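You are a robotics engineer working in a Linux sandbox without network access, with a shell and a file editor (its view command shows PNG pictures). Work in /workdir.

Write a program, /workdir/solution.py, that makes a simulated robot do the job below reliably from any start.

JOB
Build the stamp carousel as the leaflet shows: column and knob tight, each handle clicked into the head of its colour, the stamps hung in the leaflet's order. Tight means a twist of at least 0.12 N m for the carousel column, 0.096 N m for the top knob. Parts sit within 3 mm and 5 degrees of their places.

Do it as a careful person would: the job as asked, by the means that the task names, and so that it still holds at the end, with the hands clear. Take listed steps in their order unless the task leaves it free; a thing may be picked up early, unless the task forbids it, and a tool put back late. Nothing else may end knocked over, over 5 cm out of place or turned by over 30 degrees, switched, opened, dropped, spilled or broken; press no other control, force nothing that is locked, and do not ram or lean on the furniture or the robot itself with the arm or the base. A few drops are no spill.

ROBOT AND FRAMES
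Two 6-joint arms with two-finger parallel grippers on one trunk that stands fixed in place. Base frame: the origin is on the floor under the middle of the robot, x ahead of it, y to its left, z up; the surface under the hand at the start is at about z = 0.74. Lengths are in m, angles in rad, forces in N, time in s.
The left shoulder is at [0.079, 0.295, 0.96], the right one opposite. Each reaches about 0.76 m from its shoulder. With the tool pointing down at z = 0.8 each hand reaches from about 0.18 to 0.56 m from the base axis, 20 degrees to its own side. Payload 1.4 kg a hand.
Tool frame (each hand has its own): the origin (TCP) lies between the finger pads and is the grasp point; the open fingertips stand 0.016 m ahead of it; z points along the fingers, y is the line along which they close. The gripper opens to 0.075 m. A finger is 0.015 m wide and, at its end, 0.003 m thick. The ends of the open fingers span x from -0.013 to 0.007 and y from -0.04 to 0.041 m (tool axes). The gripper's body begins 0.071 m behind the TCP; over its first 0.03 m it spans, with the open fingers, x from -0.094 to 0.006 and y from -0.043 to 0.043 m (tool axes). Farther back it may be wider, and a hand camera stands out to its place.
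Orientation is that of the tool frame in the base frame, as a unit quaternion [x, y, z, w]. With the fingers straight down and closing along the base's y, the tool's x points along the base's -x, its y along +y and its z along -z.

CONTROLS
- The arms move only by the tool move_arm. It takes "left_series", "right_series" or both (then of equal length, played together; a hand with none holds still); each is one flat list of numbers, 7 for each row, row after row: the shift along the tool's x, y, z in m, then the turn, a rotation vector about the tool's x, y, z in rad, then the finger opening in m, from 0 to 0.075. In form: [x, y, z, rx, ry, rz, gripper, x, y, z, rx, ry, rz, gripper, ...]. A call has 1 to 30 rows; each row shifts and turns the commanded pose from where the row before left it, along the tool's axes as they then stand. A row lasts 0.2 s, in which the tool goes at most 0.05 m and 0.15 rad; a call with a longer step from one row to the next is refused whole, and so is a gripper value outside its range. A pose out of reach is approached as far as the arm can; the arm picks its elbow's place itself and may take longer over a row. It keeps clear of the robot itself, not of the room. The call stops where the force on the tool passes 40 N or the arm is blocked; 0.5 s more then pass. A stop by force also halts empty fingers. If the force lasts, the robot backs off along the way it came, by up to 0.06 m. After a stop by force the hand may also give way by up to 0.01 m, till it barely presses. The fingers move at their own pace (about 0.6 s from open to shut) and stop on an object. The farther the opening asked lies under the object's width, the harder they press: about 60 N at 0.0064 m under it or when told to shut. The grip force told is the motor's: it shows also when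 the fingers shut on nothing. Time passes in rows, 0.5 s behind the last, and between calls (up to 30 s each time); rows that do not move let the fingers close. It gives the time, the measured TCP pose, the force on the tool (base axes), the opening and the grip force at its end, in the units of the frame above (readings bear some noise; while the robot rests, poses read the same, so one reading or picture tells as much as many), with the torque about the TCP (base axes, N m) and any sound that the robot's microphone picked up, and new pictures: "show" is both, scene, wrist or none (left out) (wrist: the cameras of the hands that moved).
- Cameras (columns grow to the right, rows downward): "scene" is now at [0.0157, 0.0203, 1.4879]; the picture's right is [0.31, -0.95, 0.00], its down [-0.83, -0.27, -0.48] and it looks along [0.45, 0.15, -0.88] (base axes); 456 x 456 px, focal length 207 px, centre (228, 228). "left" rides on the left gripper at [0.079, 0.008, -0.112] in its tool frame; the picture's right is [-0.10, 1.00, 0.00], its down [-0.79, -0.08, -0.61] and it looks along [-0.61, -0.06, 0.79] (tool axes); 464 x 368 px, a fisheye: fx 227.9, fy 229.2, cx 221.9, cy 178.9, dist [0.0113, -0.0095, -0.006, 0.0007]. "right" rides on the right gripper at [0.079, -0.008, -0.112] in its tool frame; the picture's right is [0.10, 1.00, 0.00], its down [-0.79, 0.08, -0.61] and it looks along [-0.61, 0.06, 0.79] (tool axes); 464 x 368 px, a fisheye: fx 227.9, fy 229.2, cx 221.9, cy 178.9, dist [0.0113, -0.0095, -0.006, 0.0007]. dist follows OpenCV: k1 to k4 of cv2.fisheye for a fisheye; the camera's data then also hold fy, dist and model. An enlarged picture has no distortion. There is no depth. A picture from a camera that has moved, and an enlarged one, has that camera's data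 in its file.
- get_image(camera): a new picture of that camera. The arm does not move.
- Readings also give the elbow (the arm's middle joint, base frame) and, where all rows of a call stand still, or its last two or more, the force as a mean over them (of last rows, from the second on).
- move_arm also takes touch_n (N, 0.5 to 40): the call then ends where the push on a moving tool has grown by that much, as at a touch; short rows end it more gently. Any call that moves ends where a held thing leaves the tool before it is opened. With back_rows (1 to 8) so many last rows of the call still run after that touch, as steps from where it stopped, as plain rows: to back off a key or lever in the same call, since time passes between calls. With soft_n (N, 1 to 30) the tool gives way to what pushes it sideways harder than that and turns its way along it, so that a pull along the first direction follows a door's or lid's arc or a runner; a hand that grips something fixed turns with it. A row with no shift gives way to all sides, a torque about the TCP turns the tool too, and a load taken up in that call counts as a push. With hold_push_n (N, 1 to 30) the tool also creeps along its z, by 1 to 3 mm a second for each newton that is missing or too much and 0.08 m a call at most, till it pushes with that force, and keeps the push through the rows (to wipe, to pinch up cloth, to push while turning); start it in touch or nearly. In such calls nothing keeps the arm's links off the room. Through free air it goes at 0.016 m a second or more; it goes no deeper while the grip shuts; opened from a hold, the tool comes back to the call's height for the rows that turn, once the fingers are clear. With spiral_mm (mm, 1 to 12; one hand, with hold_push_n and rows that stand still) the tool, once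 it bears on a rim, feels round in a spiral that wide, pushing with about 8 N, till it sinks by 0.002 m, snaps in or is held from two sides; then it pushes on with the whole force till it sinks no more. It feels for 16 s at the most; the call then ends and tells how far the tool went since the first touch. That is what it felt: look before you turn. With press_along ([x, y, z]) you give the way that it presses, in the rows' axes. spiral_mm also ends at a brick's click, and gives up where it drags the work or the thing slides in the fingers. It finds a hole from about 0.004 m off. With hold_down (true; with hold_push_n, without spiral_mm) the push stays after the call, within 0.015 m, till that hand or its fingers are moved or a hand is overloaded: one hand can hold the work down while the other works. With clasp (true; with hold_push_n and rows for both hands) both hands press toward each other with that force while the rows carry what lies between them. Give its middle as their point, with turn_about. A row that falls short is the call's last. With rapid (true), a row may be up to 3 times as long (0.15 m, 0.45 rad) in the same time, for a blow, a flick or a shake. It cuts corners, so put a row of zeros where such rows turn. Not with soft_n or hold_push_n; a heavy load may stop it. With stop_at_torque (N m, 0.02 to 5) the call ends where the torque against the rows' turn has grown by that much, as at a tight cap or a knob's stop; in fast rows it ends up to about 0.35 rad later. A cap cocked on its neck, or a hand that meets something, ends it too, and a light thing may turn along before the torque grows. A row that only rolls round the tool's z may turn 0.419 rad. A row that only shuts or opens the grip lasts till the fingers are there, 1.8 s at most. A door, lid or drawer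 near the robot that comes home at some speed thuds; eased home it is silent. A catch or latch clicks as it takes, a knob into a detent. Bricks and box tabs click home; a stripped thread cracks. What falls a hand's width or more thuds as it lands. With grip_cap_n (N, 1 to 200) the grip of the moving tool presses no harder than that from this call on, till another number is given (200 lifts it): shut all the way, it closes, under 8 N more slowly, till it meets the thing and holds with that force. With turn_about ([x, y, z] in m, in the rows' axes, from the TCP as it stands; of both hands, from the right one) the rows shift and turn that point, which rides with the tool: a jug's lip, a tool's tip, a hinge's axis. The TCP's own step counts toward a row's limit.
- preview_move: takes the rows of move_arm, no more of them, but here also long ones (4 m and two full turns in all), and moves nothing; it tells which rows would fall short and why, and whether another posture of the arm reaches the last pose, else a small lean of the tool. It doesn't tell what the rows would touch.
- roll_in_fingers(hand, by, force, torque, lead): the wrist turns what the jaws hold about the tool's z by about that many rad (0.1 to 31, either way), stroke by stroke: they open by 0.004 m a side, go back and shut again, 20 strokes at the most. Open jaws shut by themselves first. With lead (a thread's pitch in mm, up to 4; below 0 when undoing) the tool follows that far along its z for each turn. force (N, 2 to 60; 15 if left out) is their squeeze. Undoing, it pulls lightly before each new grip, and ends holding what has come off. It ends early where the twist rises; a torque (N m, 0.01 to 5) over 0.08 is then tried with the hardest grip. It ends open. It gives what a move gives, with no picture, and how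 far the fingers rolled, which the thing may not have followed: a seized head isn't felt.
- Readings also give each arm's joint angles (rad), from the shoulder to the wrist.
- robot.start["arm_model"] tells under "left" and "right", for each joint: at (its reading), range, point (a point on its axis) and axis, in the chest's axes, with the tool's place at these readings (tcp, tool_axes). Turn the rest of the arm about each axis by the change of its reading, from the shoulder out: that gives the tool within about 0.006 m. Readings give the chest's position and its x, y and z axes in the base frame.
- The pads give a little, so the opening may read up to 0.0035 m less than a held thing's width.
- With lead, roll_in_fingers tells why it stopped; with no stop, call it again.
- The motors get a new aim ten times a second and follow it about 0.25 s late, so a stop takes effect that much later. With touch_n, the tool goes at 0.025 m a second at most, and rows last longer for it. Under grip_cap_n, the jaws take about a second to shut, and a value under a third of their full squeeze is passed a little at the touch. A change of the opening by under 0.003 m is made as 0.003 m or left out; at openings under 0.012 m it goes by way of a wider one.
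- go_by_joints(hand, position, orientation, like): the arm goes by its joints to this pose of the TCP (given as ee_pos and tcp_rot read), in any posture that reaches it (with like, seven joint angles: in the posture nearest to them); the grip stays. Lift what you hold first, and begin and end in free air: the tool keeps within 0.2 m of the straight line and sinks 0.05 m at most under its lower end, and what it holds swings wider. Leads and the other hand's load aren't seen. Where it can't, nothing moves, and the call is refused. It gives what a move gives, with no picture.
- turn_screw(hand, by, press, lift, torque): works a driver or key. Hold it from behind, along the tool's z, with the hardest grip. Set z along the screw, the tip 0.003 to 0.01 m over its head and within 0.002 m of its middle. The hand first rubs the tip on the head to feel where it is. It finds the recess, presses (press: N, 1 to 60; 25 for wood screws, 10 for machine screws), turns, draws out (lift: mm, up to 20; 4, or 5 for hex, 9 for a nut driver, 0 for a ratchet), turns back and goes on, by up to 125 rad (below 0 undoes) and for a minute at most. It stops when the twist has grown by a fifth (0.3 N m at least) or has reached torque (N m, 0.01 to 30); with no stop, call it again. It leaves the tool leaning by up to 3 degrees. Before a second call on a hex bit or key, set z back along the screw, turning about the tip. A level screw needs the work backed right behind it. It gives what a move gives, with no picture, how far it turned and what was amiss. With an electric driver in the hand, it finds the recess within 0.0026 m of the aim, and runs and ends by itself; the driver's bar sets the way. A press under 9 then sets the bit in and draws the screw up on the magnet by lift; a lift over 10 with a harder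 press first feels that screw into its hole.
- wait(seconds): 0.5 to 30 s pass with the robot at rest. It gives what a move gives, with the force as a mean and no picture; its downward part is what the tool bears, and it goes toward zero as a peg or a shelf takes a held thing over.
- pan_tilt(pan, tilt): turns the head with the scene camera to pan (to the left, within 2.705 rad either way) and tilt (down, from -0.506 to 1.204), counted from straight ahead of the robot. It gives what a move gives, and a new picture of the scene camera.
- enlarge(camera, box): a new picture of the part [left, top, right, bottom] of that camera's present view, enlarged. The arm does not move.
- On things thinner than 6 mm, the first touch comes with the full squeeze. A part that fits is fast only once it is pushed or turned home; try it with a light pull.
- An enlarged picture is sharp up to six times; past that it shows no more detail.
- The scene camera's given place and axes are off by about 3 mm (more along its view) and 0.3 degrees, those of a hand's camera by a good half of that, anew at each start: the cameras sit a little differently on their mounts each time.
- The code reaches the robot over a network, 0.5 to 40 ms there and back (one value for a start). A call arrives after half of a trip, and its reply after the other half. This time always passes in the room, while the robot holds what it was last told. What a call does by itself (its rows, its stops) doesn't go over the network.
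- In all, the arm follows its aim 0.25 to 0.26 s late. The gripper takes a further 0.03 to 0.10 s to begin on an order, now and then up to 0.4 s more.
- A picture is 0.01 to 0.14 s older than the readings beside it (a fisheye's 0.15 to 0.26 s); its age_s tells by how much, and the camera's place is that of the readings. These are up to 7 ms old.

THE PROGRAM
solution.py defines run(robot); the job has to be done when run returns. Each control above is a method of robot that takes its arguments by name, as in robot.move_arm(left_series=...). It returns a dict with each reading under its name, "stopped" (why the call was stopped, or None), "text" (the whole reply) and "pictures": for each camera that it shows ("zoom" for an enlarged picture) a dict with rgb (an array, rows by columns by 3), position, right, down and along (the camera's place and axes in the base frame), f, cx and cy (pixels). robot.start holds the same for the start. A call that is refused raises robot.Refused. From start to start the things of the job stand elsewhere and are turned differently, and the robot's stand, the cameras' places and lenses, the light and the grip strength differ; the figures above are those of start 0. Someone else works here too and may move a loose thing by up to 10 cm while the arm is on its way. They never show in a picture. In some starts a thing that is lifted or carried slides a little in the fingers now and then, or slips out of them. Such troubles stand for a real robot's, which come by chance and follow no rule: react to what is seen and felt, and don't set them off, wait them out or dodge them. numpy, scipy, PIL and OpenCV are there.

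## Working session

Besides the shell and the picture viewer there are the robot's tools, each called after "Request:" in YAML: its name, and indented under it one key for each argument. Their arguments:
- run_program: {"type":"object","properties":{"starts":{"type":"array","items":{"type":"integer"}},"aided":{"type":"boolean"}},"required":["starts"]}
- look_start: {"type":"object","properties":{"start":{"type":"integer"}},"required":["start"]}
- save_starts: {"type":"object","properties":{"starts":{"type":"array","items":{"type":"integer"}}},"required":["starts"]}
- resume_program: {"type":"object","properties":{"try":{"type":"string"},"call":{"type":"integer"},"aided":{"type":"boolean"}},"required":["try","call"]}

Start 0 reads:
clock: 0.0
left_ee_pos: [0.3324, 0.2133, 0.9583]
left_tcp_rot: [0.003, 1.0, -0.001, 0.001]
left_wrist_force: [0.2, 0.6, 0.1]
left_ft_torque: [0.01, -0.02, 0.01]
left_opening: 0.0749
left_grasp_force: 0.0
left_joint angles: [0.267, 0.215, 0.0, 1.672, 1.251, 1.569, 0.264]
left_elbow: [0.134, 0.2801, 1.2182]
right_ee_pos: [0.2664, -0.0522, 0.9584]
right_tcp_rot: [-0.008, 1.0, 0.0, 0.002]
right_wrist_force: [-0.6, 0.0, -0.1]
right_ft_torque: [0.02, -0.01, 0.0]
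right_opening: 0.0749
right_grasp_force: 0.2
right_joint angles: [0.782, 0.309, 0.0, 1.552, 1.278, 1.573, 0.766]
right_elbow: [0.131, -0.229, 1.212]
chest position: [0.0001, 0.0002, 0.96]
chest axes: [[1.0, 0.0, 0.0], [0.0, 1.0, 0.0], [0.0, 0.0, 1.0]]
head pan, tilt: [0.318, 1.073]
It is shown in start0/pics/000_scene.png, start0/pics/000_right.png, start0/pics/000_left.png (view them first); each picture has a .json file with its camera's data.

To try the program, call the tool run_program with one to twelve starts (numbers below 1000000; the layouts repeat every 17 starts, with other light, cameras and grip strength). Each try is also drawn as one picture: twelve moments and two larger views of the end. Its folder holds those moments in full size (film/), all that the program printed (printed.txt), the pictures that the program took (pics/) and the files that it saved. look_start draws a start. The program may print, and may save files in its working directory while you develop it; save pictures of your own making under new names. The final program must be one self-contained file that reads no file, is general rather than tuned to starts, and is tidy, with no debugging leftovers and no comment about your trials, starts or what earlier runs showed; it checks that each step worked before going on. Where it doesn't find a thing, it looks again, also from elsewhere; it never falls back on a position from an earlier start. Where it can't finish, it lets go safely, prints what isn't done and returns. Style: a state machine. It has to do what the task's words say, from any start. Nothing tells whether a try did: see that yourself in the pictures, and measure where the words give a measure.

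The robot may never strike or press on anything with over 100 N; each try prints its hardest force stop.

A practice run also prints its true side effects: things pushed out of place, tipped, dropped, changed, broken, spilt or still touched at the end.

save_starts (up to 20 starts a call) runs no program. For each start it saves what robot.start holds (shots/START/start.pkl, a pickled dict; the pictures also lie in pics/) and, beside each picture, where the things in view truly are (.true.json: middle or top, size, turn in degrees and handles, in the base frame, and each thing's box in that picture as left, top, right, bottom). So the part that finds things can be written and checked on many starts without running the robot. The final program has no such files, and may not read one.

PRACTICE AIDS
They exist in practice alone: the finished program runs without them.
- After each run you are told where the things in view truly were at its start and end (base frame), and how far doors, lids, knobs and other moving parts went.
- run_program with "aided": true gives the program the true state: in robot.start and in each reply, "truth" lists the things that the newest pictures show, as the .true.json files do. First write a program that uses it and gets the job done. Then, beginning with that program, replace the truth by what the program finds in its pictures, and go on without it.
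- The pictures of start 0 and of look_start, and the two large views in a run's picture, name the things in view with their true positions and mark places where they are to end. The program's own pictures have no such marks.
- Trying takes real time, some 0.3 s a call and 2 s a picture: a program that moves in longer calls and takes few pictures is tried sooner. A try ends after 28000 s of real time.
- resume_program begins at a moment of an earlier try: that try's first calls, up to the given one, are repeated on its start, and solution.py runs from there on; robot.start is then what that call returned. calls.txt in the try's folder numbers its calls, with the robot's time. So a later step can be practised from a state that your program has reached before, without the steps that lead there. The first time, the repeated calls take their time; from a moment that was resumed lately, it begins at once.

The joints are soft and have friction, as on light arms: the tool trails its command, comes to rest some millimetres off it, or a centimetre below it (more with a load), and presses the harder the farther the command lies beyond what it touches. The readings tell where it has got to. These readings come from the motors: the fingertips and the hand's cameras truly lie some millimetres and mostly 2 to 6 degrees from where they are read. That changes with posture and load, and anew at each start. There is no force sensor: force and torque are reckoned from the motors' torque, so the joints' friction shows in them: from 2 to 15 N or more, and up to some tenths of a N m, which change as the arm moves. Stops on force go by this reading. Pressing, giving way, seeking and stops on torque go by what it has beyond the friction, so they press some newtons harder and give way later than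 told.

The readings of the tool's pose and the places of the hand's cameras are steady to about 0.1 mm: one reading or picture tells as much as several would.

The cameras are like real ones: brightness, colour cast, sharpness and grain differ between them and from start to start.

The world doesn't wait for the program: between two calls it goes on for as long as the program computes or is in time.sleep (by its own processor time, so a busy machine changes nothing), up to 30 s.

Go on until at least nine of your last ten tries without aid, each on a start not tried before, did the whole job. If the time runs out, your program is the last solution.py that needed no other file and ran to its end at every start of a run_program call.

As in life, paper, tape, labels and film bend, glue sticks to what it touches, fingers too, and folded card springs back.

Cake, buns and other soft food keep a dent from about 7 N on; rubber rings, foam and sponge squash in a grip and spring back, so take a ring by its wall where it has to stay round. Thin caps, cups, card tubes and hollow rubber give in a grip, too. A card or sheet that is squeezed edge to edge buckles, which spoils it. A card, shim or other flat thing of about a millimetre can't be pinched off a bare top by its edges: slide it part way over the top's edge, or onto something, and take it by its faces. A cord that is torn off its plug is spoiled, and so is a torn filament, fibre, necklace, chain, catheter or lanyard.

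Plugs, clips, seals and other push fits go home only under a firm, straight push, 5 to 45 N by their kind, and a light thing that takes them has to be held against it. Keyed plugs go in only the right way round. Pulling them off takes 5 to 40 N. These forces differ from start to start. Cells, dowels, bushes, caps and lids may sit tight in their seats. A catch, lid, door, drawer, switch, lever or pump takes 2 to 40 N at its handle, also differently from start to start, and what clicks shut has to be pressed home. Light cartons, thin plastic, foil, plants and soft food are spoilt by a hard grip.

```bash
cd /workdir; ls -laR . | head -50; cat start0/pics/*.json; nproc; free -g; python3 -c "import cv2, scipy, numpy; print(cv2.__version__, scipy.__version__, numpy.__version__)"; pip list 2>/dev/null
```

```text
.:
total 16
drwxr-xr-x  4 agent agent 4096 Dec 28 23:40 .
drwxr-xr-x 22 root  root  4096 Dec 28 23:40 ..
drwxr-xr-x  2 agent agent 4096 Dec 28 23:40 pics
drwxr-xr-x  3 agent agent 4096 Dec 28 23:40 start0

./pics:
total 8
drwxr-xr-x 2 agent agent 4096 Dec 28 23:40 .
drwxr-xr-x 4 agent agent 4096 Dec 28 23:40 ..

./start0:
total 12
drwxr-xr-x 3 agent agent 4096 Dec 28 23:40 .
drwxr-xr-x 4 agent agent 4096 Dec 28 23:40 ..
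drwxr-xr-x 2 agent agent 4096 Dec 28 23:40 pics

./start0/pics:
total 800
drwxr-xr-x 2 agent agent   4096 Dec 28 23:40 .
drwxr-xr-x 3 agent agent   4096 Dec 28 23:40 ..
-rw-r--r-- 1 agent agent    274 Jan  1  1970 000_left.json
-rw-r--r-- 1 agent agent 261216 Jan  1  1970 000_left.png
-rw-r--r-- 1 agent agent    274 Jan  1  1970 000_right.json
-rw-r--r-- 1 agent agent 231462 Jan  1  1970 000_right.png
-rw-r--r-- 1 agent agent    198 Jan  1  1970 000_scene.json
-rw-r--r-- 1 agent agent 303029 Jan  1  1970 000_scene.png
{"position": [0.2525, 0.2206, 1.071], "right": [0.1002, 0.995, -0.0015], "down": [0.7857, -0.0782, 0.6136], "along": [0.6104, -0.0627, -0.7896], "f": 227.9, "cx": 221.9, "cy": 178.9, "fy": 229.2, "dist": [0.0113, -0.0095, -0.006, 0.0007], "model": "fisheye", "age_s": 0.247}{"position": [0.1871, -0.0609, 1.0711], "right": [-0.1144, 0.9934, 0.0002], "down": [0.7828, 0.0901, 0.6156], "along": [0.6116, 0.0706, -0.788], "f": 227.9, "cx": 221.9, "cy": 178.9, "fy": 229.2, "dist": [0.0113, -0.0095, -0.006, 0.0007], "model": "fisheye", "age_s": 0.208}{"position": [0.0157, 0.0203, 1.4879], "right": [0.3125, -0.9499, 0.0], "down": [-0.8346, -0.2746, -0.4775], "along": [0.4536, 0.1492, -0.8786], "f": 207.3, "cx": 228.0, "cy": 228.0, "age_s": 0.091}2
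               total        used        free      shared  buff/cache   available
Mem:               3           0           3           0           0           3
Swap:              0           0           0
4.12.0 1.16.1 2.3.5
```

View /workdir/start0/pics/000_scene.png

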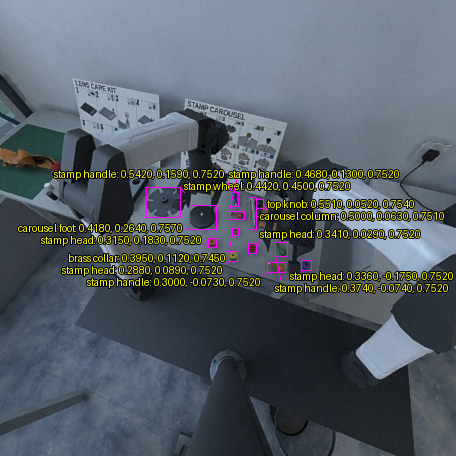

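View /workdir/start0/pics/000_right.png

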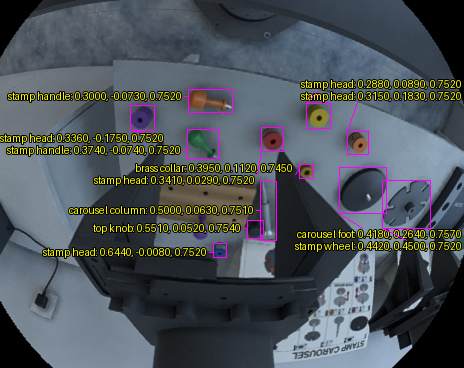

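View /workdir/start0/pics/000_left.png

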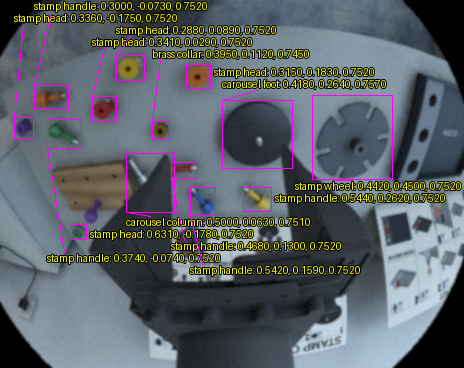

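Request:
save_starts:
  starts: [0,1,2,3,4,5,6,7,8,9,10,11,12,13,14,15,16]

```text
shots/0: start.pkl, pics/000_scene.true.json, pics/000_right.true.json, pics/000_left.true.json
shots/1: start.pkl, pics/000_scene.true.json, pics/000_right.true.json, pics/000_left.true.json
shots/2: start.pkl, pics/000_scene.true.json, pics/000_right.true.json, pics/000_left.true.json
shots/3: start.pkl, pics/000_scene.true.json, pics/000_right.true.json, pics/000_left.true.json
shots/4: start.pkl, pics/000_scene.true.json, pics/000_right.true.json, pics/000_left.true.json
shots/5: start.pkl, pics/000_scene.true.json, pics/000_right.true.json, pics/000_left.true.json
shots/6: start.pkl, pics/000_scene.true.json, pics/000_right.true.json, pics/000_left.true.json
shots/7: start.pkl, pics/000_scene.true.json, pics/000_right.true.json, pics/000_left.true.json
shots/8: start.pkl, pics/000_scene.true.json, pics/000_right.true.json, pics/000_left.true.json
shots/9: start.pkl, pics/000_scene.true.json, pics/000_right.true.json, pics/000_left.true.json
shots/10: start.pkl, pics/000_scene.true.json, pics/000_right.true.json, pics/000_left.true.json
shots/11: start.pkl, pics/000_scene.true.json, pics/000_right.true.json, pics/000_left.true.json
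shots/12: start.pkl, pics/000_scene.true.json, pics/000_right.true.json, pics/000_left.true.json
shots/13: start.pkl, pics/000_scene.true.json, pics/000_right.true.json, pics/000_left.true.json
shots/14: start.pkl, pics/000_scene.true.json, pics/000_right.true.json, pics/000_left.true.json
shots/15: start.pkl, pics/000_scene.true.json, pics/000_right.true.json, pics/000_left.true.json
shots/16: start.pkl, pics/000_scene.true.json, pics/000_right.true.json, pics/000_left.true.json
```

```bash
cd /workdir; cat > solution.py <<'EOF'
import numpy as np
def run(robot):
    print({k:v for k,v in robot.start.items() if k not in ('pictures',)})
    r = robot.enlarge(camera='scene', box=[175,90,295,210])
    print(r['text'])
    print(r.keys())
    print({k:v for k,v in r['pictures']['zoom'].items() if k!='rgb'}, r['pictures']['zoom']['rgb'].shape)
    r = robot.enlarge(camera='scene', box=[140,170,330,300])
    r = robot.enlarge(camera='scene', box=[60,60,180,180])
    print([m for m in dir(robot)])
EOF
```

```text
(no output)
```

Request:
run_program:
  starts: [0]
  aided: true

```text
start 0: the program ran to its end; ended at 0 s after 3 calls; force stops 0; side effects: none; picture: runs/002_start0/film.png
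truly, at the start (base frame, m): carousel foot middle [0.418, 0.264, 0.757], turned -169.0 degrees; stamp wheel middle [0.442, 0.45, 0.752], turned -17.0 degrees; brass collar middle [0.395, 0.112, 0.745], turned -8.0 degrees; stamp head middle [0.341, 0.029, 0.752], turned -74.0 degrees; stamp head middle [0.315, 0.183, 0.752], turned 6.0 degrees; stamp head middle [0.288, 0.089, 0.752], turned 155.0 degrees; stamp head middle [0.631, -0.178, 0.752], turned -127.0 degrees; stamp head middle [0.644, -0.008, 0.752], turned -115.0 degrees; stamp head middle [0.336, -0.175, 0.752], turned 66.0 degrees; carousel column middle [0.5, 0.063, 0.751], turned 134.0 degrees; top knob middle [0.551, 0.052, 0.754], turned 13.0 degrees; stamp handle middle [0.468, 0.13, 0.752], turned 138.0 degrees; stamp handle middle [0.3, -0.073, 0.752], turned 83.0 degrees; stamp handle middle [0.544, 0.262, 0.752], turned -136.0 degrees; stamp handle middle [0.374, -0.074, 0.752], turned 45.0 degrees; stamp handle middle [0.542, 0.159, 0.752], turned -82.0 degrees
truly, at the end (base frame, m): carousel foot middle [0.418, 0.264, 0.757], turned -169.0 degrees; stamp wheel middle [0.442, 0.45, 0.752], turned -17.0 degrees; brass collar middle [0.395, 0.112, 0.745], turned -8.0 degrees; stamp head middle [0.341, 0.029, 0.752], turned -74.0 degrees; stamp head middle [0.315, 0.183, 0.752], turned 6.0 degrees; stamp head middle [0.288, 0.089, 0.752], turned 155.0 degrees; stamp head middle [0.631, -0.178, 0.752], turned -127.0 degrees; stamp head middle [0.644, -0.008, 0.752], turned -115.0 degrees; stamp head middle [0.336, -0.175, 0.752], turned 66.0 degrees; carousel column middle [0.5, 0.063, 0.751], turned 134.0 degrees; top knob middle [0.551, 0.052, 0.754], turned 13.0 degrees; stamp handle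 middle [0.468, 0.13, 0.752], turned 138.0 degrees; stamp handle middle [0.3, -0.073, 0.752], turned 83.0 degrees; stamp handle middle [0.544, 0.262, 0.752], turned -136.0 degrees; stamp handle middle [0.374, -0.074, 0.752], turned 45.0 degrees; stamp handle middle [0.542, 0.159, 0.752], turned -82.0 degrees
0.542, 0.159, 0.752], 'size': [0.027, 0.027, 0.064], 'yaw': -82.0, 'tilt': 83, 'foot_top_z': [0.731, 0.773]}], 'arm_model': {'left': {'at': [0.26773, 0.2152, 0.0, 1.67255, 1.2521, 1.56923, 0.26302], 'range': [[-2.58309, 3.01942], [-1.53589, 2.05949], [0.0, 0.0], [0.03491, 3.05433], [-1.53589, 1.53589], [0.03491, 3.10669], [-2.05949, 2.05949]], 'point': [[0.06, 0.3, -0.0409], [0.0793, 0.2947, 0.0], [0.0793, 0.2947, 0.0], [0.1337, 0.2798, 0.2579], [0.3762, 0.2132, 0.2386], [0.4144, 0.2028, 0.1646], [0.3764, 0.2132, 0.1293]], 'axis': [[0.0, 0.0, -1.0], [0.2645, 0.9644, 0.0], [0.0, 0.0, 0.0], [0.2645, 0.9644, 0.0], [0.2645, 0.9644, 0.0], [0.9644, -0.2645, 0.0018], [-0.0013, 0.0019, 1.0]], 'slides': [False, False, False, False, False, False, False], 'tcp': [0.3325, 0.2131, -0.0018], 'tool_axes': [[-1.0, 0.0047, -0.0013], [0.0047, 1.0, -0.0019], [0.0013, -0.0019, -1.0]]}, 'right': {'at': [0.78261, 0.30857, 0.0, 1.55195, 1.27776, 1.57341, 0.76707], 'range': [[-2.58309, 3.01942], [-1.53589, 2.05949], [0.0, 0.0], [0.03491, 3.05433], [-1.53589, 1.53589], [0.03491, 3.10669], [-2.05949, 2.05949]], 'point': [[0.06, -0.3, -0.0409], [0.0742, -0.2859, 0.0], [0.0742, -0.2859, 0.0], [0.131, -0.2293, 0.2515], [0.3097, -0.0517, 0.239], [0.3379, -0.0237, 0.1651], [0.31, -0.0515, 0.1297]], 'axis': [[0.0, 0.0, 1.0], [-0.7051, 0.7091, 0.0], [0.0, 0.0, 0.0], [-0.7051, 0.7091, 0.0], [-0.7051, 0.7091, 0.0], [-0.7091, -0.7051, -0.0032], [0.004, 0.0004, -1.0]], 'slides': [False, False, False, False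, False, False, False], 'tcp': [0.2665, -0.0522, -0.0015], 'tool_axes': [[-0.9999, -0.0155, -0.004], [-0.0155, 0.9999, 0.0004], [0.004, 0.0004, -1.0]]}}}
3.80 times; it has an f, cx and cy of its own
dict_keys(['stopped', 'text', '3.80 times; it has an f, cx and cy of its own', 'truth', 'pictures'])
{'position': array([0.0157, 0.0203, 1.4879]), 'right': array([ 0.3125, -0.9499,  0.    ]), 'down': array([-0.8346, -0.2746, -0.4775]), 'along': array([ 0.4536,  0.1492, -0.8786]), 'f': 787.7, 'cx': 201.4, 'cy': 524.4, 'age_s': 0.098} (456, 456, 3)
['Refused', '__class__', '__delattr__', '__dict__', '__dir__', '__doc__', '__eq__', '__firstlineno__', '__format__', '__ge__', '__getattr__', '__getattribute__', '__getstate__', '__gt__', '__hash__', '__init__', '__init_subclass__', '__le__', '__lt__', '__module__', '__ne__', '__new__', '__reduce__', '__reduce_ex__', '__repr__', '__setattr__', '__sizeof__', '__static_attributes__', '__str__', '__subclasshook__', '__weakref__', '_answer', '_n', 'start']
```

```bash
cd /workdir; ls -R runs | head -50; cat runs/002_start0/printed.txt; cat shots/0/pics/000_scene.true.json; ls shots/0/pics
```

```text
runs:
002_start0

runs/002_start0:
calls.txt
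film
film.png
pics
printed.txt
solution.py

runs/002_start0/film:
00_0s.png
01_0s.png
02_0s.png
03_0s.png
04_0s.png
05_0s.png
06_0s.png
07_0s.png
08_0s.png
09_0s.png
10_0s.png
11_0s.png

runs/002_start0/pics:
000_left.json
000_left.png
000_right.json
000_right.png
000_scene.json
000_scene.png
001_zoom.json
001_zoom.png
002_zoom.json
002_zoom.png
003_zoom.json
003_zoom.png
{'stopped': None, 'text': 'clock: 0.0\nleft_ee_pos: [0.3324, 0.2133, 0.9583]\nleft_tcp_rot: [0.003, 1.0, -0.001, 0.001]\nleft_wrist_force: [0.2, 0.6, 0.1]\nleft_ft_torque: [0.01, -0.02, 0.01]\nleft_opening: 0.0749\nleft_grasp_force: 0.0\nleft_joint angles: [0.267, 0.215, 0.0, 1.672, 1.251, 1.569, 0.264]\nleft_elbow: [0.134, 0.2801, 1.2182]\nright_ee_pos: [0.2664, -0.0522, 0.9584]\nright_tcp_rot: [-0.008, 1.0, 0.0, 0.002]\nright_wrist_force: [-0.6, 0.0, -0.1]\nright_ft_torque: [0.02, -0.01, 0.0]\nright_opening: 0.0749\nright_grasp_force: 0.2\nright_joint angles: [0.782, 0.309, 0.0, 1.552, 1.278, 1.573, 0.766]\nright_elbow: [0.131, -0.229, 1.212]\nchest position: [0.0001, 0.0002, 0.96]\nchest axes: [[1.0, 0.0, 0.0], [0.0, 1.0, 0.0], [0.0, 0.0, 1.0]]\nhead pan, tilt: [0.318, 1.073]', 'clock': 0.0, 'left_ee_pos': [0.3324, 0.2133, 0.9583], 'left_tcp_rot': [0.003, 1.0, -0.001, 0.001], 'left_wrist_force': [0.2, 0.6, 0.1], 'left_ft_torque': [0.01, -0.02, 0.01], 'left_opening': 0.0749, 'left_grasp_force': 0.0, 'left_joint angles': [0.267, 0.215, 0.0, 1.672, 1.251, 1.569, 0.264], 'left_elbow': [0.134, 0.2801, 1.2182], 'right_ee_pos': [0.2664, -0.0522, 0.9584], 'right_tcp_rot': [-0.008, 1.0, 0.0, 0.002], 'right_wrist_force': [-0.6, 0.0, -0.1], 'right_ft_torque': [0.02, -0.01, 0.0], 'right_opening': 0.0749, 'right_grasp_force': 0.2, 'right_joint angles': [0.782, 0.309, 0.0, 1.552, 1.278, 1.573, 0.766], 'right_elbow':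 [0.131, -0.229, 1.212], 'chest position': [0.0001, 0.0002, 0.96], 'chest axes': [[1.0, 0.0, 0.0], [0.0, 1.0, 0.0], [0.0, 0.0, 1.0]], 'head pan, tilt': [0.318, 1.073], 'truth': [{'name': 'carousel foot', 'centre': [0.418, 0.264, 0.757], 'size': [0.112, 0.112, 0.034], 'yaw': -169.0, 'tilt': 0, 'foot_top_z': [0.74, 0.774]}, {'name': 'stamp wheel', 'centre': [0.442, 0.45, 0.752], 'size': [0.159, 0.16, 0.024], 'yaw': -17.0, 'tilt': 0, 'foot_top_z': [0.74, 0.764]}, {'name': 'brass collar', 'centre': [0.395, 0.112, 0.745], 'size': [0.024, 0.024, 0.011], 'yaw': -8.0, 'tilt': 0, 'foot_top_z': [0.74, 0.751]}, {'name': 'stamp head', 'centre': [0.341, 0.029, 0.752], 'size': [0.03, 0.03, 0.024], 'yaw': -74.0, 'tilt': 0, 'foot_top_z': [0.74, 0.764]}, {'name': 'stamp head', 'centre': [0.315, 0.183, 0.752], 'size': [0.03, 0.03, 0.024], 'yaw': 6.0, 'tilt': 0, 'foot_top_z': [0.74, 0.764]}, {'name': 'stamp head', 'centre': [0.288, 0.089, 0.752], 'size': [0.03, 0.03, 0.024], 'yaw': 155.0, 'tilt': 0, 'foot_top_z': [0.74, 0.764]}, {'name': 'stamp head', 'centre': [0.631, -0.178, 0.752], 'size': [0.03, 0.03, 0.024], 'yaw': -127.0, 'tilt': 0, 'foot_top_z': [0.74, 0.764]}, {'name': 'stamp head', 'centre': [0.644, -0.008, 0.752], 'size': [0.03, 0.03, 0.024], 'yaw': -115.0, 'tilt': 0, 'foot_top_z': [0.74, 0.764]}, {'name': 'stamp head', 'centre': [0.336, -0.175, 0.752], 'size': [0.03, 0.03, 0.024], 'yaw': 66.0, 'tilt': 0, 'foot_top_z': [0.74, 0.764]}, {'name': 'carousel column', 'centre': [0.5, 0.063, 0.751], 'size': [0.03, 0.03, 0.142], 'yaw': 134.0, 'tilt': 94, 'foot_top_z': [0.728, 0.773]}, {'name': 'top knob', 'centre': [0.551, 0.052, 0.754], 'size': [0.03, 0.03, 0.028], 'yaw': 13.0, 'tilt': 0, 'foot_top_z': [0.74, 0.768]}, {'name': 'stamp handle', 'centre': [0.468, 0.13, 0.752], 'size': [0.027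, 0.027, 0.064], 'yaw': 138.0, 'tilt': 83, 'foot_top_z': [0.732, 0.771]}, {'name': 'stamp handle', 'centre': [0.3, -0.073, 0.752], 'size': [0.027, 0.027, 0.064], 'yaw': 83.0, 'tilt': 83, 'foot_top_z': [0.734, 0.769]}, {'name': 'stamp handle', 'centre': [0.544, 0.262, 0.752], 'size': [0.027, 0.027, 0.064], 'yaw': -136.0, 'tilt': 83, 'foot_top_z': [0.734, 0.769]}, {'name': 'stamp handle', 'centre': [0.374, -0.074, 0.752], 'size': [0.027, 0.027, 0.064], 'yaw': 45.0, 'tilt': 83, 'foot_top_z': [0.734, 0.769]}, {'name': 'stamp handle', 'centre': [0.542, 0.159, 0.752], 'size': [0.027, 0.027, 0.064], 'yaw': -82.0, 'tilt': 83, 'foot_top_z': [0.731, 0.773]}], 'arm_model': {'left': {'at': [0.26773, 0.2152, 0.0, 1.67255, 1.2521, 1.56923, 0.26302], 'range': [[-2.58309, 3.01942], [-1.53589, 2.05949], [0.0, 0.0], [0.03491, 3.05433], [-1.53589, 1.53589], [0.03491, 3.10669], [-2.05949, 2.05949]], 'point': [[0.06, 0.3, -0.0409], [0.0793, 0.2947, 0.0], [0.0793, 0.2947, 0.0], [0.1337, 0.2798, 0.2579], [0.3762, 0.2132, 0.2386], [0.4144, 0.2028, 0.1646], [0.3764, 0.2132, 0.1293]], 'axis': [[0.0, 0.0, -1.0], [0.2645, 0.9644, 0.0], [0.0, 0.0, 0.0], [0.2645, 0.9644, 0.0], [0.2645, 0.9644, 0.0], [0.9644, -0.2645, 0.0018], [-0.0013, 0.0019, 1.0]], 'slides': [False, False, False, False, False, False, False], 'tcp': [0.3325, 0.2131, -0.0018], 'tool_axes': [[-1.0, 0.0047, -0.0013], [0.0047, 1.0, -0.0019], [0.0013, -0.0019, -1.0]]}, 'right': {'at': [0.78261, 0.30857, 0.0, 1.55195, 1.27776, 1.57341, 0.76707], 'range': [[-2.58309, 3.01942], [-1.53589, 2.05949], [0.0, 0.0], [0.03491, 3.05433], [-1.53589, 1.53589], [0.03491, 3.10669], [-2.05949, 2.05949]], 'point': [[0.06, -0.3, -0.0409], [0.0742, -0.2859, 0.0], [0.0742, -0.2859, 0.0], [0.131, -0.2293, 0.2515], [0.3097, -0.0517, 0.239], [0.3379, -0.0237,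 0.1651], [0.31, -0.0515, 0.1297]], 'axis': [[0.0, 0.0, 1.0], [-0.7051, 0.7091, 0.0], [0.0, 0.0, 0.0], [-0.7051, 0.7091, 0.0], [-0.7051, 0.7091, 0.0], [-0.7091, -0.7051, -0.0032], [0.004, 0.0004, -1.0]], 'slides': [False, False, False, False, False, False, False], 'tcp': [0.2665, -0.0522, -0.0015], 'tool_axes': [[-0.9999, -0.0155, -0.004], [-0.0155, 0.9999, 0.0004], [0.004, 0.0004, -1.0]]}}}
3.80 times; it has an f, cx and cy of its own
dict_keys(['stopped', 'text', '3.80 times; it has an f, cx and cy of its own', 'truth', 'pictures'])
{'position': array([0.0157, 0.0203, 1.4879]), 'right': array([ 0.3125, -0.9499,  0.    ]), 'down': array([-0.8346, -0.2746, -0.4775]), 'along': array([ 0.4536,  0.1492, -0.8786]), 'f': 787.7, 'cx': 201.4, 'cy': 524.4, 'age_s': 0.098} (456, 456, 3)
['Refused', '__class__', '__delattr__', '__dict__', '__dir__', '__doc__', '__eq__', '__firstlineno__', '__format__', '__ge__', '__getattr__', '__getattribute__', '__getstate__', '__gt__', '__hash__', '__init__', '__init_subclass__', '__le__', '__lt__', '__module__', '__ne__', '__new__', '__reduce__', '__reduce_ex__', '__repr__', '__setattr__', '__sizeof__', '__static_attributes__', '__str__', '__subclasshook__', '__weakref__', '_answer', '_n', 'start']
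{"time_s": 0.0, "things": [{"name": "carousel foot", "centre": [0.418, 0.264, 0.757], "size": [0.112, 0.112, 0.034], "yaw": -169.0, "tilt": 0, "foot_top_z": [0.74, 0.774], "box": [189, 205, 216, 229]}, {"name": "stamp wheel", "centre": [0.442, 0.45, 0.752], "size": [0.159, 0.16, 0.024], "yaw": -17.0, "tilt": 0, "foot_top_z": [0.74, 0.764], "box": [146, 187, 180, 217]}, {"name": "brass collar", "centre": [0.395, 0.112, 0.745], "size": [0.024, 0.024, 0.011], "yaw": -8.0, "tilt": 0, "foot_top_z": [0.74, 0.751], "box": [232, 228, 238, 235]}, {"name": "stamp head", "centre": [0.341, 0.029, 0.752], "size": [0.03, 0.03, 0.024], "yaw": -74.0, "tilt": 0, "foot_top_z": [0.74, 0.764], "box": [248, 243, 256, 253]}, {"name": "stamp head", "centre": [0.315, 0.183, 0.752], "size": [0.03, 0.03, 0.024], "yaw": 6.0, "tilt": 0, "foot_top_z": [0.74, 0.764], "box": [208, 238, 216, 247]}, {"name": "stamp head", "centre": [0.288, 0.089, 0.752], "size": [0.03, 0.03, 0.024], "yaw": 155.0, "tilt": 0, "foot_top_z": [0.74, 0.764], "box": [229, 251, 237, 261]}, {"name": "stamp head", "centre": [0.631, -0.178, 0.752], "size": [0.03, 0.03, 0.024], "yaw": -127.0, "tilt": 0, "foot_top_z": [0.74, 0.764]}, {"name": "stamp head", "centre": [0.644, -0.008, 0.752], "size": [0.03, 0.03, 0.024], "yaw": -115.0, "tilt": 0, "foot_top_z": [0.74, 0.764]}, {"name": "stamp head", "centre": [0.336, -0.175, 0.752], "size": [0.03, 0.03, 0.024], "yaw": 66.0, "tilt": 0, "foot_top_z": [0.74, 0.764], "box": [301, 260, 311, 270]}, {"name": "carousel column", "centre": [0.5, 0.063, 0.751], "size": [0.03, 0.03, 0.142], "yaw": 134.0, "tilt": 94, "foot_top_z": [0.728, 0.773], "box": [249, 197, 256, 229]}, {"name": "top knob", "centre": [0.551, 0.052, 0.754], "size": [0.03, 0.03, 0.028], "yaw": 13.0, "tilt": 0, "foot_top_z": [0.74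, 0.768], "box": [256, 199, 263, 208]}, {"name": "stamp handle", "centre": [0.468, 0.13, 0.752], "size": [0.027, 0.027, 0.064], "yaw": 138.0, "tilt": 83, "foot_top_z": [0.732, 0.771], "box": [229, 211, 244, 219]}, {"name": "stamp handle", "centre": [0.3, -0.073, 0.752], "size": [0.027, 0.027, 0.064], "yaw": 83.0, "tilt": 83, "foot_top_z": [0.734, 0.769], "box": [267, 262, 285, 272]}, {"name": "stamp handle", "centre": [0.544, 0.262, 0.752], "size": [0.027, 0.027, 0.064], "yaw": -136.0, "tilt": 83, "foot_top_z": [0.734, 0.769]}, {"name": "stamp handle", "centre": [0.374, -0.074, 0.752], "size": [0.027, 0.027, 0.064], "yaw": 45.0, "tilt": 83, "foot_top_z": [0.734, 0.769], "box": [275, 242, 287, 256]}, {"name": "stamp handle", "centre": [0.542, 0.159, 0.752], "size": [0.027, 0.027, 0.064], "yaw": -82.0, "tilt": 83, "foot_top_z": [0.731, 0.773], "box": [231, 192, 238, 206]}]}000_left.json
000_left.png
000_left.true.json
000_right.json
000_right.png
000_right.true.json
000_scene.json
000_scene.png
000_scene.true.json
```

View /workdir/runs/002_start0/film.png

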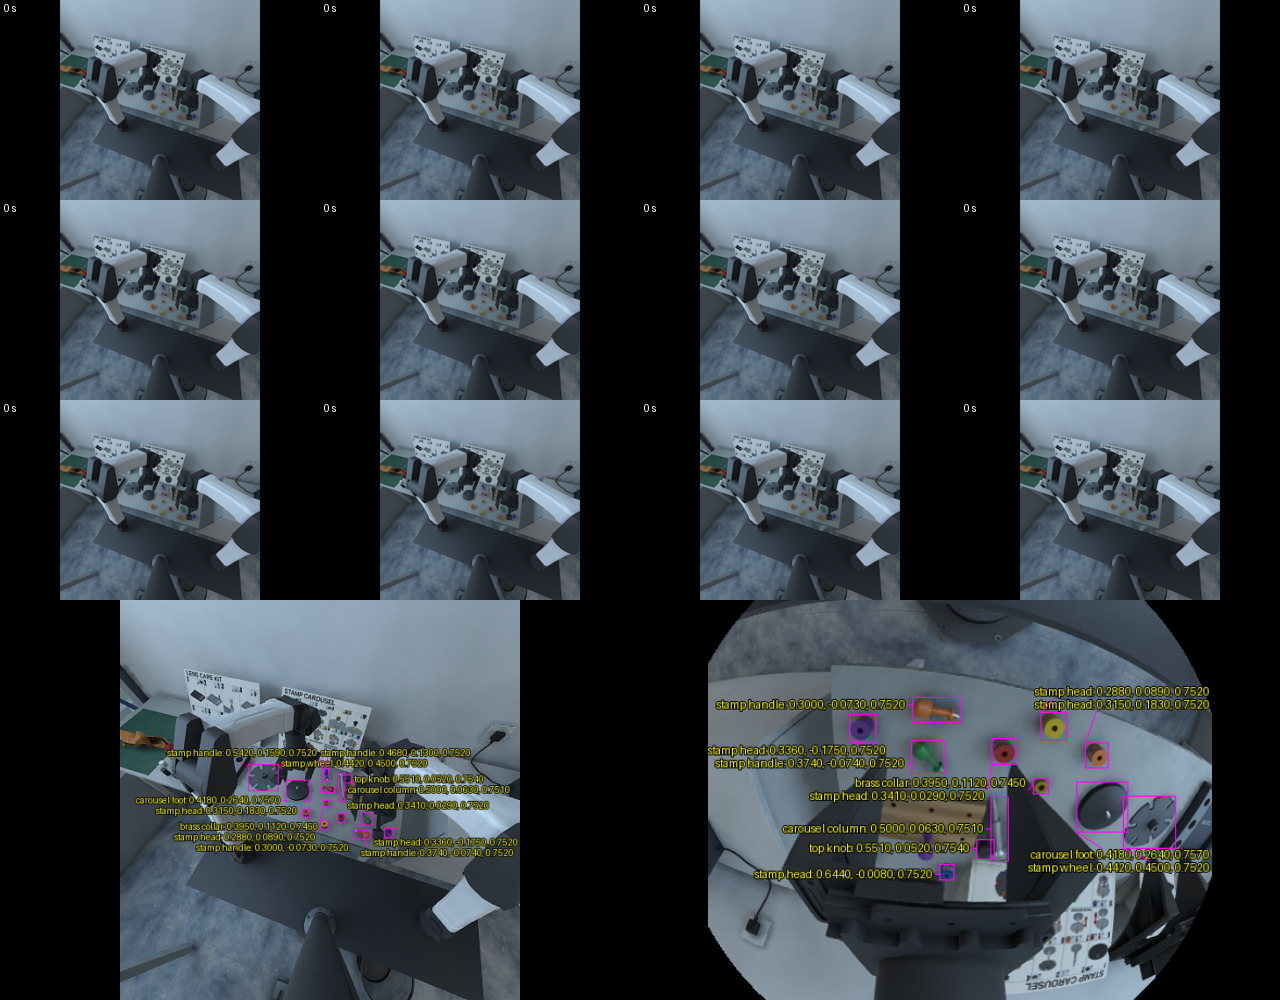

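View /workdir/runs/002_start0/pics/001_zoom.png

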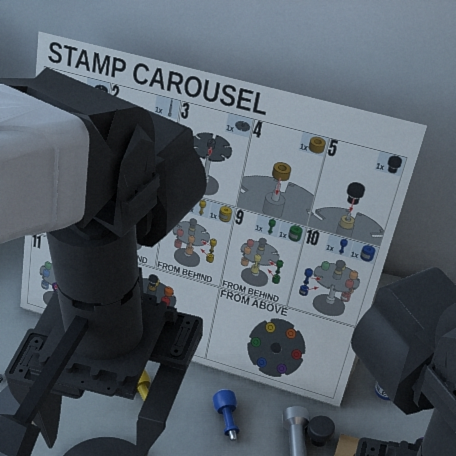

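```bash
cd /workdir; mkdir -p tmp; python3 -c "
from PIL import Image
ims=[Image.open(f'shots/{i}/pics/000_scene.png').crop((60,40,400,340)) for i in range(17)]
W=Image.new('RGB',(340*4,300*3))
for i in range(12): W.paste(ims[i],(340*(i%4),300*(i//4)))
W.save('tmp/m.png')
"
```

```text
(no output)
```

View /workdir/tmp/m.png

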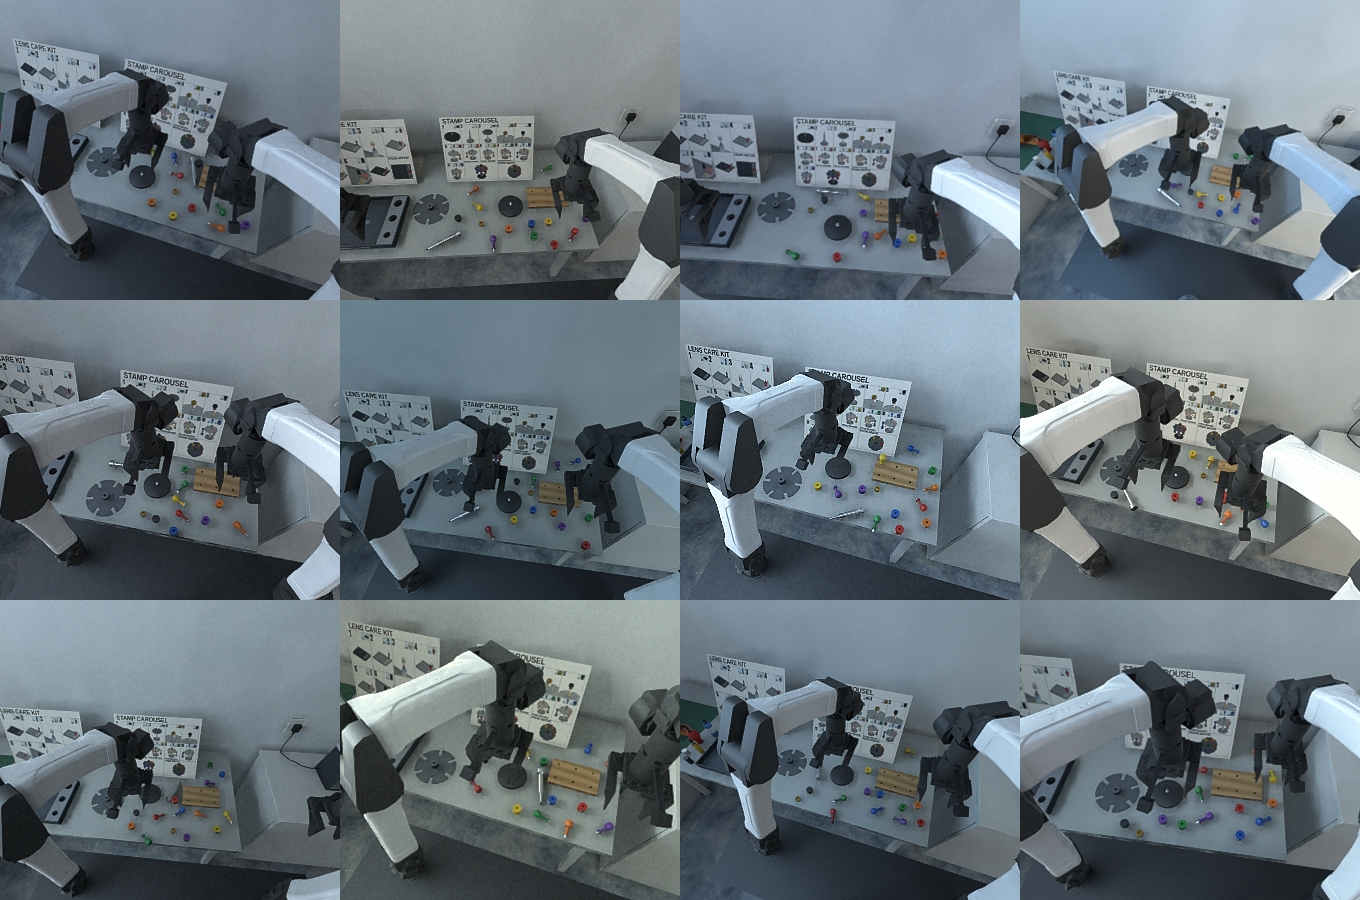

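```bash
cd /workdir; cat > solution.py <<'EOF'
import numpy as np
def run(robot):
    robot.enlarge(camera='scene', box=[155,145,265,235])
    for y in (155,185):
        for x in (160,190,220):
            robot.enlarge(camera='scene', box=[x,y,x+40,y+40])
    for y in (215,):
        for x in (120,190,260):
            robot.enlarge(camera='scene', box=[x,y,x+76,y+76])
EOF
python3 - <<'EOF'
import json,pickle
import numpy as np
for s in range(17):
    d=pickle.load(open(f'/workdir/shots/{s}/start.pkl','rb'))
    T={}
    for c in ('scene','left','right'):
        try:
            for t in json.load(open(f'/workdir/shots/{s}/pics/000_{c}.true.json'))['things']:
                T[(t['name'],tuple(t['centre']))]=t
        except Exception as e: pass
    print(s, np.round(d['left_ee_pos'],2), np.round(d['right_ee_pos'],2), np.round(d['pictures']['scene']['position'],2), d['pictures']['scene']['f'], d['pictures']['left']['f'], d['chest position'], len(T))
    print('   ', '; '.join(f"{k[0].split()[-1]} {k[1][0]:.2f},{k[1][1]:.2f}"+(f" z{t['foot_top_z'][0]}" if 'foot' in k[0] else '')+(f" T{t['tilt']}" if t['tilt'] not in (0,83,94) else '') for k,t in sorted(T.items())))
EOF
```

```text
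0 [0.33 0.21 0.96] [ 0.27 -0.05  0.96] [0.02 0.02 1.49] 207.3 227.9 [0.0001, 0.0002, 0.96] 16
    collar 0.40,0.11; column 0.50,0.06; foot 0.42,0.26 z0.74; handle 0.30,-0.07; handle 0.37,-0.07; handle 0.47,0.13; handle 0.54,0.16; handle 0.54,0.26; head 0.29,0.09; head 0.32,0.18; head 0.34,-0.17; head 0.34,0.03; head 0.63,-0.18; head 0.64,-0.01; wheel 0.44,0.45; knob 0.55,0.05
1 [0.28 0.44 0.98] [ 0.33 -0.22  0.96] [ 0.03 -0.    1.5 ] 198.8 227.9 [0.0001, 0.0002, 0.96] 16
    collar 0.43,0.09; column 0.35,0.24; foot 0.51,-0.04 z0.74; handle 0.36,-0.28; handle 0.52,0.11; handle 0.55,-0.32; handle 0.60,0.13; handle 0.72,-0.24; head 0.32,-0.20; head 0.36,-0.13; head 0.39,-0.03; head 0.41,-0.12; head 0.42,-0.19; head 0.43,-0.36; wheel 0.52,0.32; knob 0.45,0.19
2 [0.27 0.44 1.  ] [ 0.3  -0.14  0.96] [0.03 0.01 1.5 ] 217.2 227.9 [-0.0001, -0.0, 0.96] 16
    collar 0.53,0.20; column 0.63,0.12; foot 0.46,0.08 z0.74; handle 0.33,0.23; handle 0.44,-0.09; handle 0.54,-0.31; handle 0.62,-0.02; handle 0.69,-0.26; head 0.33,0.07; head 0.37,-0.31; head 0.40,-0.15; head 0.42,-0.21; head 0.44,-0.30; head 0.53,-0.02; wheel 0.54,0.35; knob 0.58,0.15
3 [0.31 0.13 0.99] [ 0.32 -0.1   0.96] [0.02 0.02 1.49] 172.1 227.9 [-0.0001, 0.0001, 0.96] 16
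    collar 0.52,0.29; column 0.35,0.20; foot 0.56,0.16 z0.74; handle 0.39,-0.12; handle 0.41,0.05; handle 0.43,0.18; handle 0.44,-0.22; handle 0.51,-0.18; head 0.34,-0.05; head 0.34,-0.21; head 0.35,0.04; head 0.41,-0.04; head 0.45,-0.12; head 0.69,-0.08; wheel 0.50,0.45; knob 0.41,0.11
4 [0.3  0.13 0.96] [ 0.31 -0.12  0.96] [0.02 0.01 1.49] 204.8 227.9 [-0.0002, -0.0001, 0.9601] 16
    collar 0.26,0.15; column 0.45,0.27; foot 0.39,0.13 z0.74; handle 0.27,-0.21; handle 0.28,0.00; handle 0.33,0.03; handle 0.40,0.03; handle 0.49,-0.25; head 0.21,0.03; head 0.27,-0.08; head 0.35,-0.13; head 0.43,-0.24; head 0.48,0.03; head 0.67,-0.23; wheel 0.30,0.32; knob 0.24,0.10
5 [0.31 0.12 0.96] [ 0.29 -0.17  1.  ] [0.02 0.01 1.49] 190.9 227.9 [-0.0001, -0.0, 0.96] 16
    collar 0.49,-0.03; column 0.34,0.24; foot 0.43,0.06 z0.74; handle 0.27,0.12; handle 0.47,0.21; handle 0.55,-0.04; handle 0.55,0.18; handle 0.70,-0.24; head 0.28,-0.26; head 0.34,-0.17; head 0.34,0.03; head 0.39,-0.28; head 0.40,-0.14; head 0.40,-0.05; wheel 0.50,0.36; knob 0.54,0.04
6 [0.38 0.2  0.96] [ 0.32 -0.53  0.96] [0.02 0.02 1.49] 212.3 227.9 [-0.0002, -0.0, 0.96] 16
    collar 0.47,0.02; column 0.32,0.11; foot 0.53,0.20 z0.74; handle 0.32,-0.01 T82; handle 0.44,-0.16; handle 0.52,-0.19; handle 0.59,0.03; handle 0.71,-0.10; head 0.32,-0.09; head 0.37,-0.18; head 0.38,-0.07; head 0.41,0.25; head 0.45,0.08; head 0.61,-0.19; wheel 0.40,0.40; knob 0.55,0.37
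7 [0.27 0.19 1.01] [ 0.27 -0.05  0.96] [0.02 0.02 1.49] 209.3 227.9 [0.0, 0.0, 0.9601] 16
    collar 0.52,0.08; column 0.34,0.35; foot 0.48,0.19 z0.74; handle 0.34,-0.04; handle 0.37,-0.17; handle 0.43,-0.03; handle 0.55,0.30; handle 0.58,0.07; handle 0.68,-0.11; head 0.38,0.17; head 0.39,0.07; head 0.41,-0.10; head 0.43,-0.18; head 0.61,0.15; wheel 0.45,0.44; knob 0.33,0.40
8 [0.3  0.16 0.99] [ 0.26 -0.46  0.96] [0.03 0.01 1.49] 175.7 227.9 [-0.0, -0.0001, 0.96] 16
    collar 0.31,0.01; column 0.52,0.02; foot 0.50,0.14 z0.74; handle 0.26,0.12; handle 0.37,0.08; handle 0.40,-0.24; handle 0.40,-0.11; handle 0.40,-0.01; head 0.28,-0.05; head 0.31,0.20; head 0.33,-0.18; head 0.46,0.02; head 0.65,-0.23; head 0.71,-0.16; wheel 0.44,0.35; knob 0.38,0.19
9 [0.3  0.15 1.02] [ 0.3  -0.14  1.02] [0.02 0.02 1.49] 236.3 227.9 [0.0001, 0.0, 0.9599] 16
    collar 0.62,0.20; column 0.46,0.05; foot 0.48,0.16 z0.74; handle 0.34,-0.08; handle 0.35,0.01; handle 0.39,0.27; handle 0.60,0.14; handle 0.70,-0.09; head 0.35,0.10; head 0.42,-0.01; head 0.43,-0.11; head 0.57,0.06; head 0.59,-0.19; head 0.65,-0.18; wheel 0.43,0.46; knob 0.51,0.28
10 [0.35 0.18 0.96] [ 0.3  -0.14  1.01] [0.02 0.02 1.49] 185.9 227.9 [0.0, 0.0, 0.9599] 16
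    collar 0.28,0.34; column 0.47,0.31; foot 0.46,0.19 z0.74; handle 0.26,0.16 T69; handle 0.34,0.16; handle 0.34,-0.01; handle 0.64,-0.21; handle 0.69,-0.09; head 0.34,-0.19; head 0.38,-0.11; head 0.41,0.06; head 0.41,-0.16; head 0.41,-0.00; head 0.52,0.08; wheel 0.46,0.46; knob 0.33,0.30
11 [0.25 0.09 1.02] [ 0.35 -0.17  0.96] [0.02 0.01 1.49] 231.3 227.9 [-0.0, -0.0001, 0.9602] 16
    collar 0.22,0.20; column 0.50,0.17; foot 0.38,0.13 z0.74; handle 0.32,-0.21; handle 0.39,0.02; handle 0.49,0.03; handle 0.50,-0.24; handle 0.62,-0.19; head 0.26,-0.13; head 0.27,0.06; head 0.28,0.13; head 0.35,-0.12; head 0.39,-0.23; head 0.50,0.10; wheel 0.36,0.32; knob 0.24,0.25
12 [0.28 0.44 0.99] [ 0.35 -0.18  0.96] [0.01 0.01 1.48] 222.7 227.9 [-0.0001, -0.0, 0.9601] 16
    collar 0.38,0.20; column 0.51,0.20; foot 0.43,0.11 z0.74; handle 0.31,-0.23; handle 0.46,0.03; handle 0.47,-0.23; handle 0.57,0.18; handle 0.58,0.10; head 0.32,-0.03; head 0.33,-0.15; head 0.35,-0.07; head 0.40,-0.24; head 0.40,-0.15; head 0.61,-0.12; wheel 0.39,0.39; knob 0.29,0.24
13 [0.29 0.16 1.01] [ 0.31 -0.1   0.96] [0.02 0.01 1.49] 172.5 227.9 [0.0001, 0.0002, 0.96] 16
    collar 0.34,0.16; column 0.34,0.24 T90; foot 0.49,0.15 z0.74; handle 0.41,-0.23; handle 0.44,-0.15; handle 0.45,-0.05; handle 0.45,0.04; handle 0.52,-0.24; handle 0.61,0.18; head 0.35,-0.14; head 0.37,0.02; head 0.38,-0.04; head 0.53,0.04; head 0.59,0.11; wheel 0.55,0.34; knob 0.61,0.02
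14 [0.31 0.12 0.96] [ 0.35 -0.17  0.96] [0.02 0.01 1.49] 234.9 227.9 [0.0001, 0.0001, 0.9599] 16
    collar 0.55,0.21; column 0.40,0.17; foot 0.53,0.07 z0.74; handle 0.25,-0.18 T67; handle 0.34,0.02; handle 0.36,-0.17; handle 0.47,-0.31; handle 0.63,-0.27; head 0.31,-0.09; head 0.39,-0.07; head 0.40,0.03; head 0.41,-0.23; head 0.41,-0.16; head 0.71,-0.22; wheel 0.44,0.35; knob 0.29,0.09
15 [0.32 0.23 0.96] [ 0.31 -0.12  0.96] [0.02 0.01 1.49] 180.0 227.9 [0.0001, -0.0003, 0.96] 16
    collar 0.55,0.17; column 0.58,0.28; foot 0.44,0.21 z0.74; handle 0.35,-0.04; handle 0.39,0.05; handle 0.58,0.08; handle 0.60,0.16; handle 0.66,-0.19; head 0.40,-0.17; head 0.43,-0.01; head 0.44,-0.07; head 0.45,-0.19; head 0.51,0.09; head 0.63,0.09; wheel 0.52,0.43; knob 0.34,0.17
16 [0.3  0.15 1.02] [ 0.28 -0.43  0.96] [0.02 0.02 1.49] 193.0 227.9 [-0.0001, 0.0001, 0.96] 16
    collar 0.36,0.39; column 0.33,0.15; foot 0.44,0.14 z0.74; handle 0.31,-0.04; handle 0.40,-0.06; handle 0.50,-0.23; handle 0.54,0.12; handle 0.67,-0.17; head 0.27,0.16; head 0.29,0.02; head 0.36,-0.19; head 0.40,-0.13; head 0.57,0.01; head 0.59,-0.24; wheel 0.50,0.39; knob 0.38,0.31
```

Request:
run_program:
  starts: [1]

```text
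start 1: the program ran to its end; ended at 1 s after 10 calls; force stops 0; side effects: none; picture: runs/003_start1/film.png
truly, at the start (base frame, m): carousel foot middle [0.51, -0.04, 0.757], turned 93.0 degrees; stamp wheel middle [0.518, 0.316, 0.752], turned 177.0 degrees; brass collar middle [0.428, 0.088, 0.745], turned 137.0 degrees; stamp head middle [0.318, -0.199, 0.752], turned 176.0 degrees; stamp head middle [0.393, -0.025, 0.752], turned -3.0 degrees; stamp head middle [0.417, -0.193, 0.752], turned -134.0 degrees; stamp head middle [0.358, -0.126, 0.752], turned -45.0 degrees; stamp head middle [0.413, -0.122, 0.752], turned 12.0 degrees; stamp head middle [0.428, -0.358, 0.752], turned 51.0 degrees; carousel column middle [0.355, 0.236, 0.751], turned -179.0 degrees; top knob middle [0.452, 0.186, 0.754], turned -18.0 degrees; stamp handle middle [0.357, -0.284, 0.752], turned -165.0 degrees; stamp handle middle [0.599, 0.133, 0.752], turned -155.0 degrees; stamp handle middle [0.515, 0.109, 0.752], turned -27.0 degrees; stamp handle middle [0.725, -0.24, 0.752], turned 107.0 degrees; stamp handle middle [0.547, -0.315, 0.752], turned -177.0 degrees
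truly, at the end (base frame, m): carousel foot middle [0.51, -0.04, 0.757], turned 93.0 degrees; stamp wheel middle [0.518, 0.316, 0.752], turned 177.0 degrees; brass collar middle [0.428, 0.088, 0.745], turned 137.0 degrees; stamp head middle [0.318, -0.199, 0.752], turned 176.0 degrees; stamp head middle [0.393, -0.025, 0.752], turned -3.0 degrees; stamp head middle [0.417, -0.193, 0.752], turned -134.0 degrees; stamp head middle [0.358, -0.126, 0.752], turned -45.0 degrees; stamp head middle [0.413, -0.122, 0.752], turned 12.0 degrees; stamp head middle [0.428, -0.358, 0.752], turned 51.0 degrees; carousel column middle [0.355, 0.236, 0.751], turned -179.0 degrees; top knob middle [0.452, 0.186, 0.754], turned -18.0 degrees; stamp handle middle [0.357, -0.284, 0.752], turned -165.0 degrees; stamp handle middle [0.599, 0.133, 0.752], turned -155.0 degrees; stamp handle middle [0.515, 0.109, 0.752], turned -27.0 degrees; stamp handle middle [0.725, -0.24, 0.752], turned 107.0 degrees; stamp handle middle [0.547, -0.315, 0.752], turned -177.0 degrees
```

```bash
cd /workdir; cat > mont.py <<'EOF'
#!/usr/bin/env python3
"""mont.py cols scale files... -> tmp/m.png"""
import sys
from PIL import Image, ImageDraw
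cols=int(sys.argv[1]); sc=float(sys.argv[2]); fs=sys.argv[3:]
ims=[Image.open(f).convert('RGB') for f in fs]
ims=[i.resize((int(i.width*sc),int(i.height*sc)),Image.LANCZOS) for i in ims]
w=max(i.width for i in ims);h=max(i.height for i in ims)
W=Image.new('RGB',(w*cols,h*((len(ims)+cols-1)//cols)))
d=ImageDraw.Draw(W)
for k,i in enumerate(ims):
    W.paste(i,(w*(k%cols),h*(k//cols))); d.text((w*(k%cols)+2,h*(k//cols)+2),fs[k].split('/')[-1][:-4],fill=(255,255,0))
W.save('/workdir/tmp/m.png')
EOF
chmod +x mont.py; ./mont.py 3 1 runs/003_start1/pics/00[2-9]_zoom.png runs/003_start1/pics/010_zoom.png
```

```text
(no output)
```

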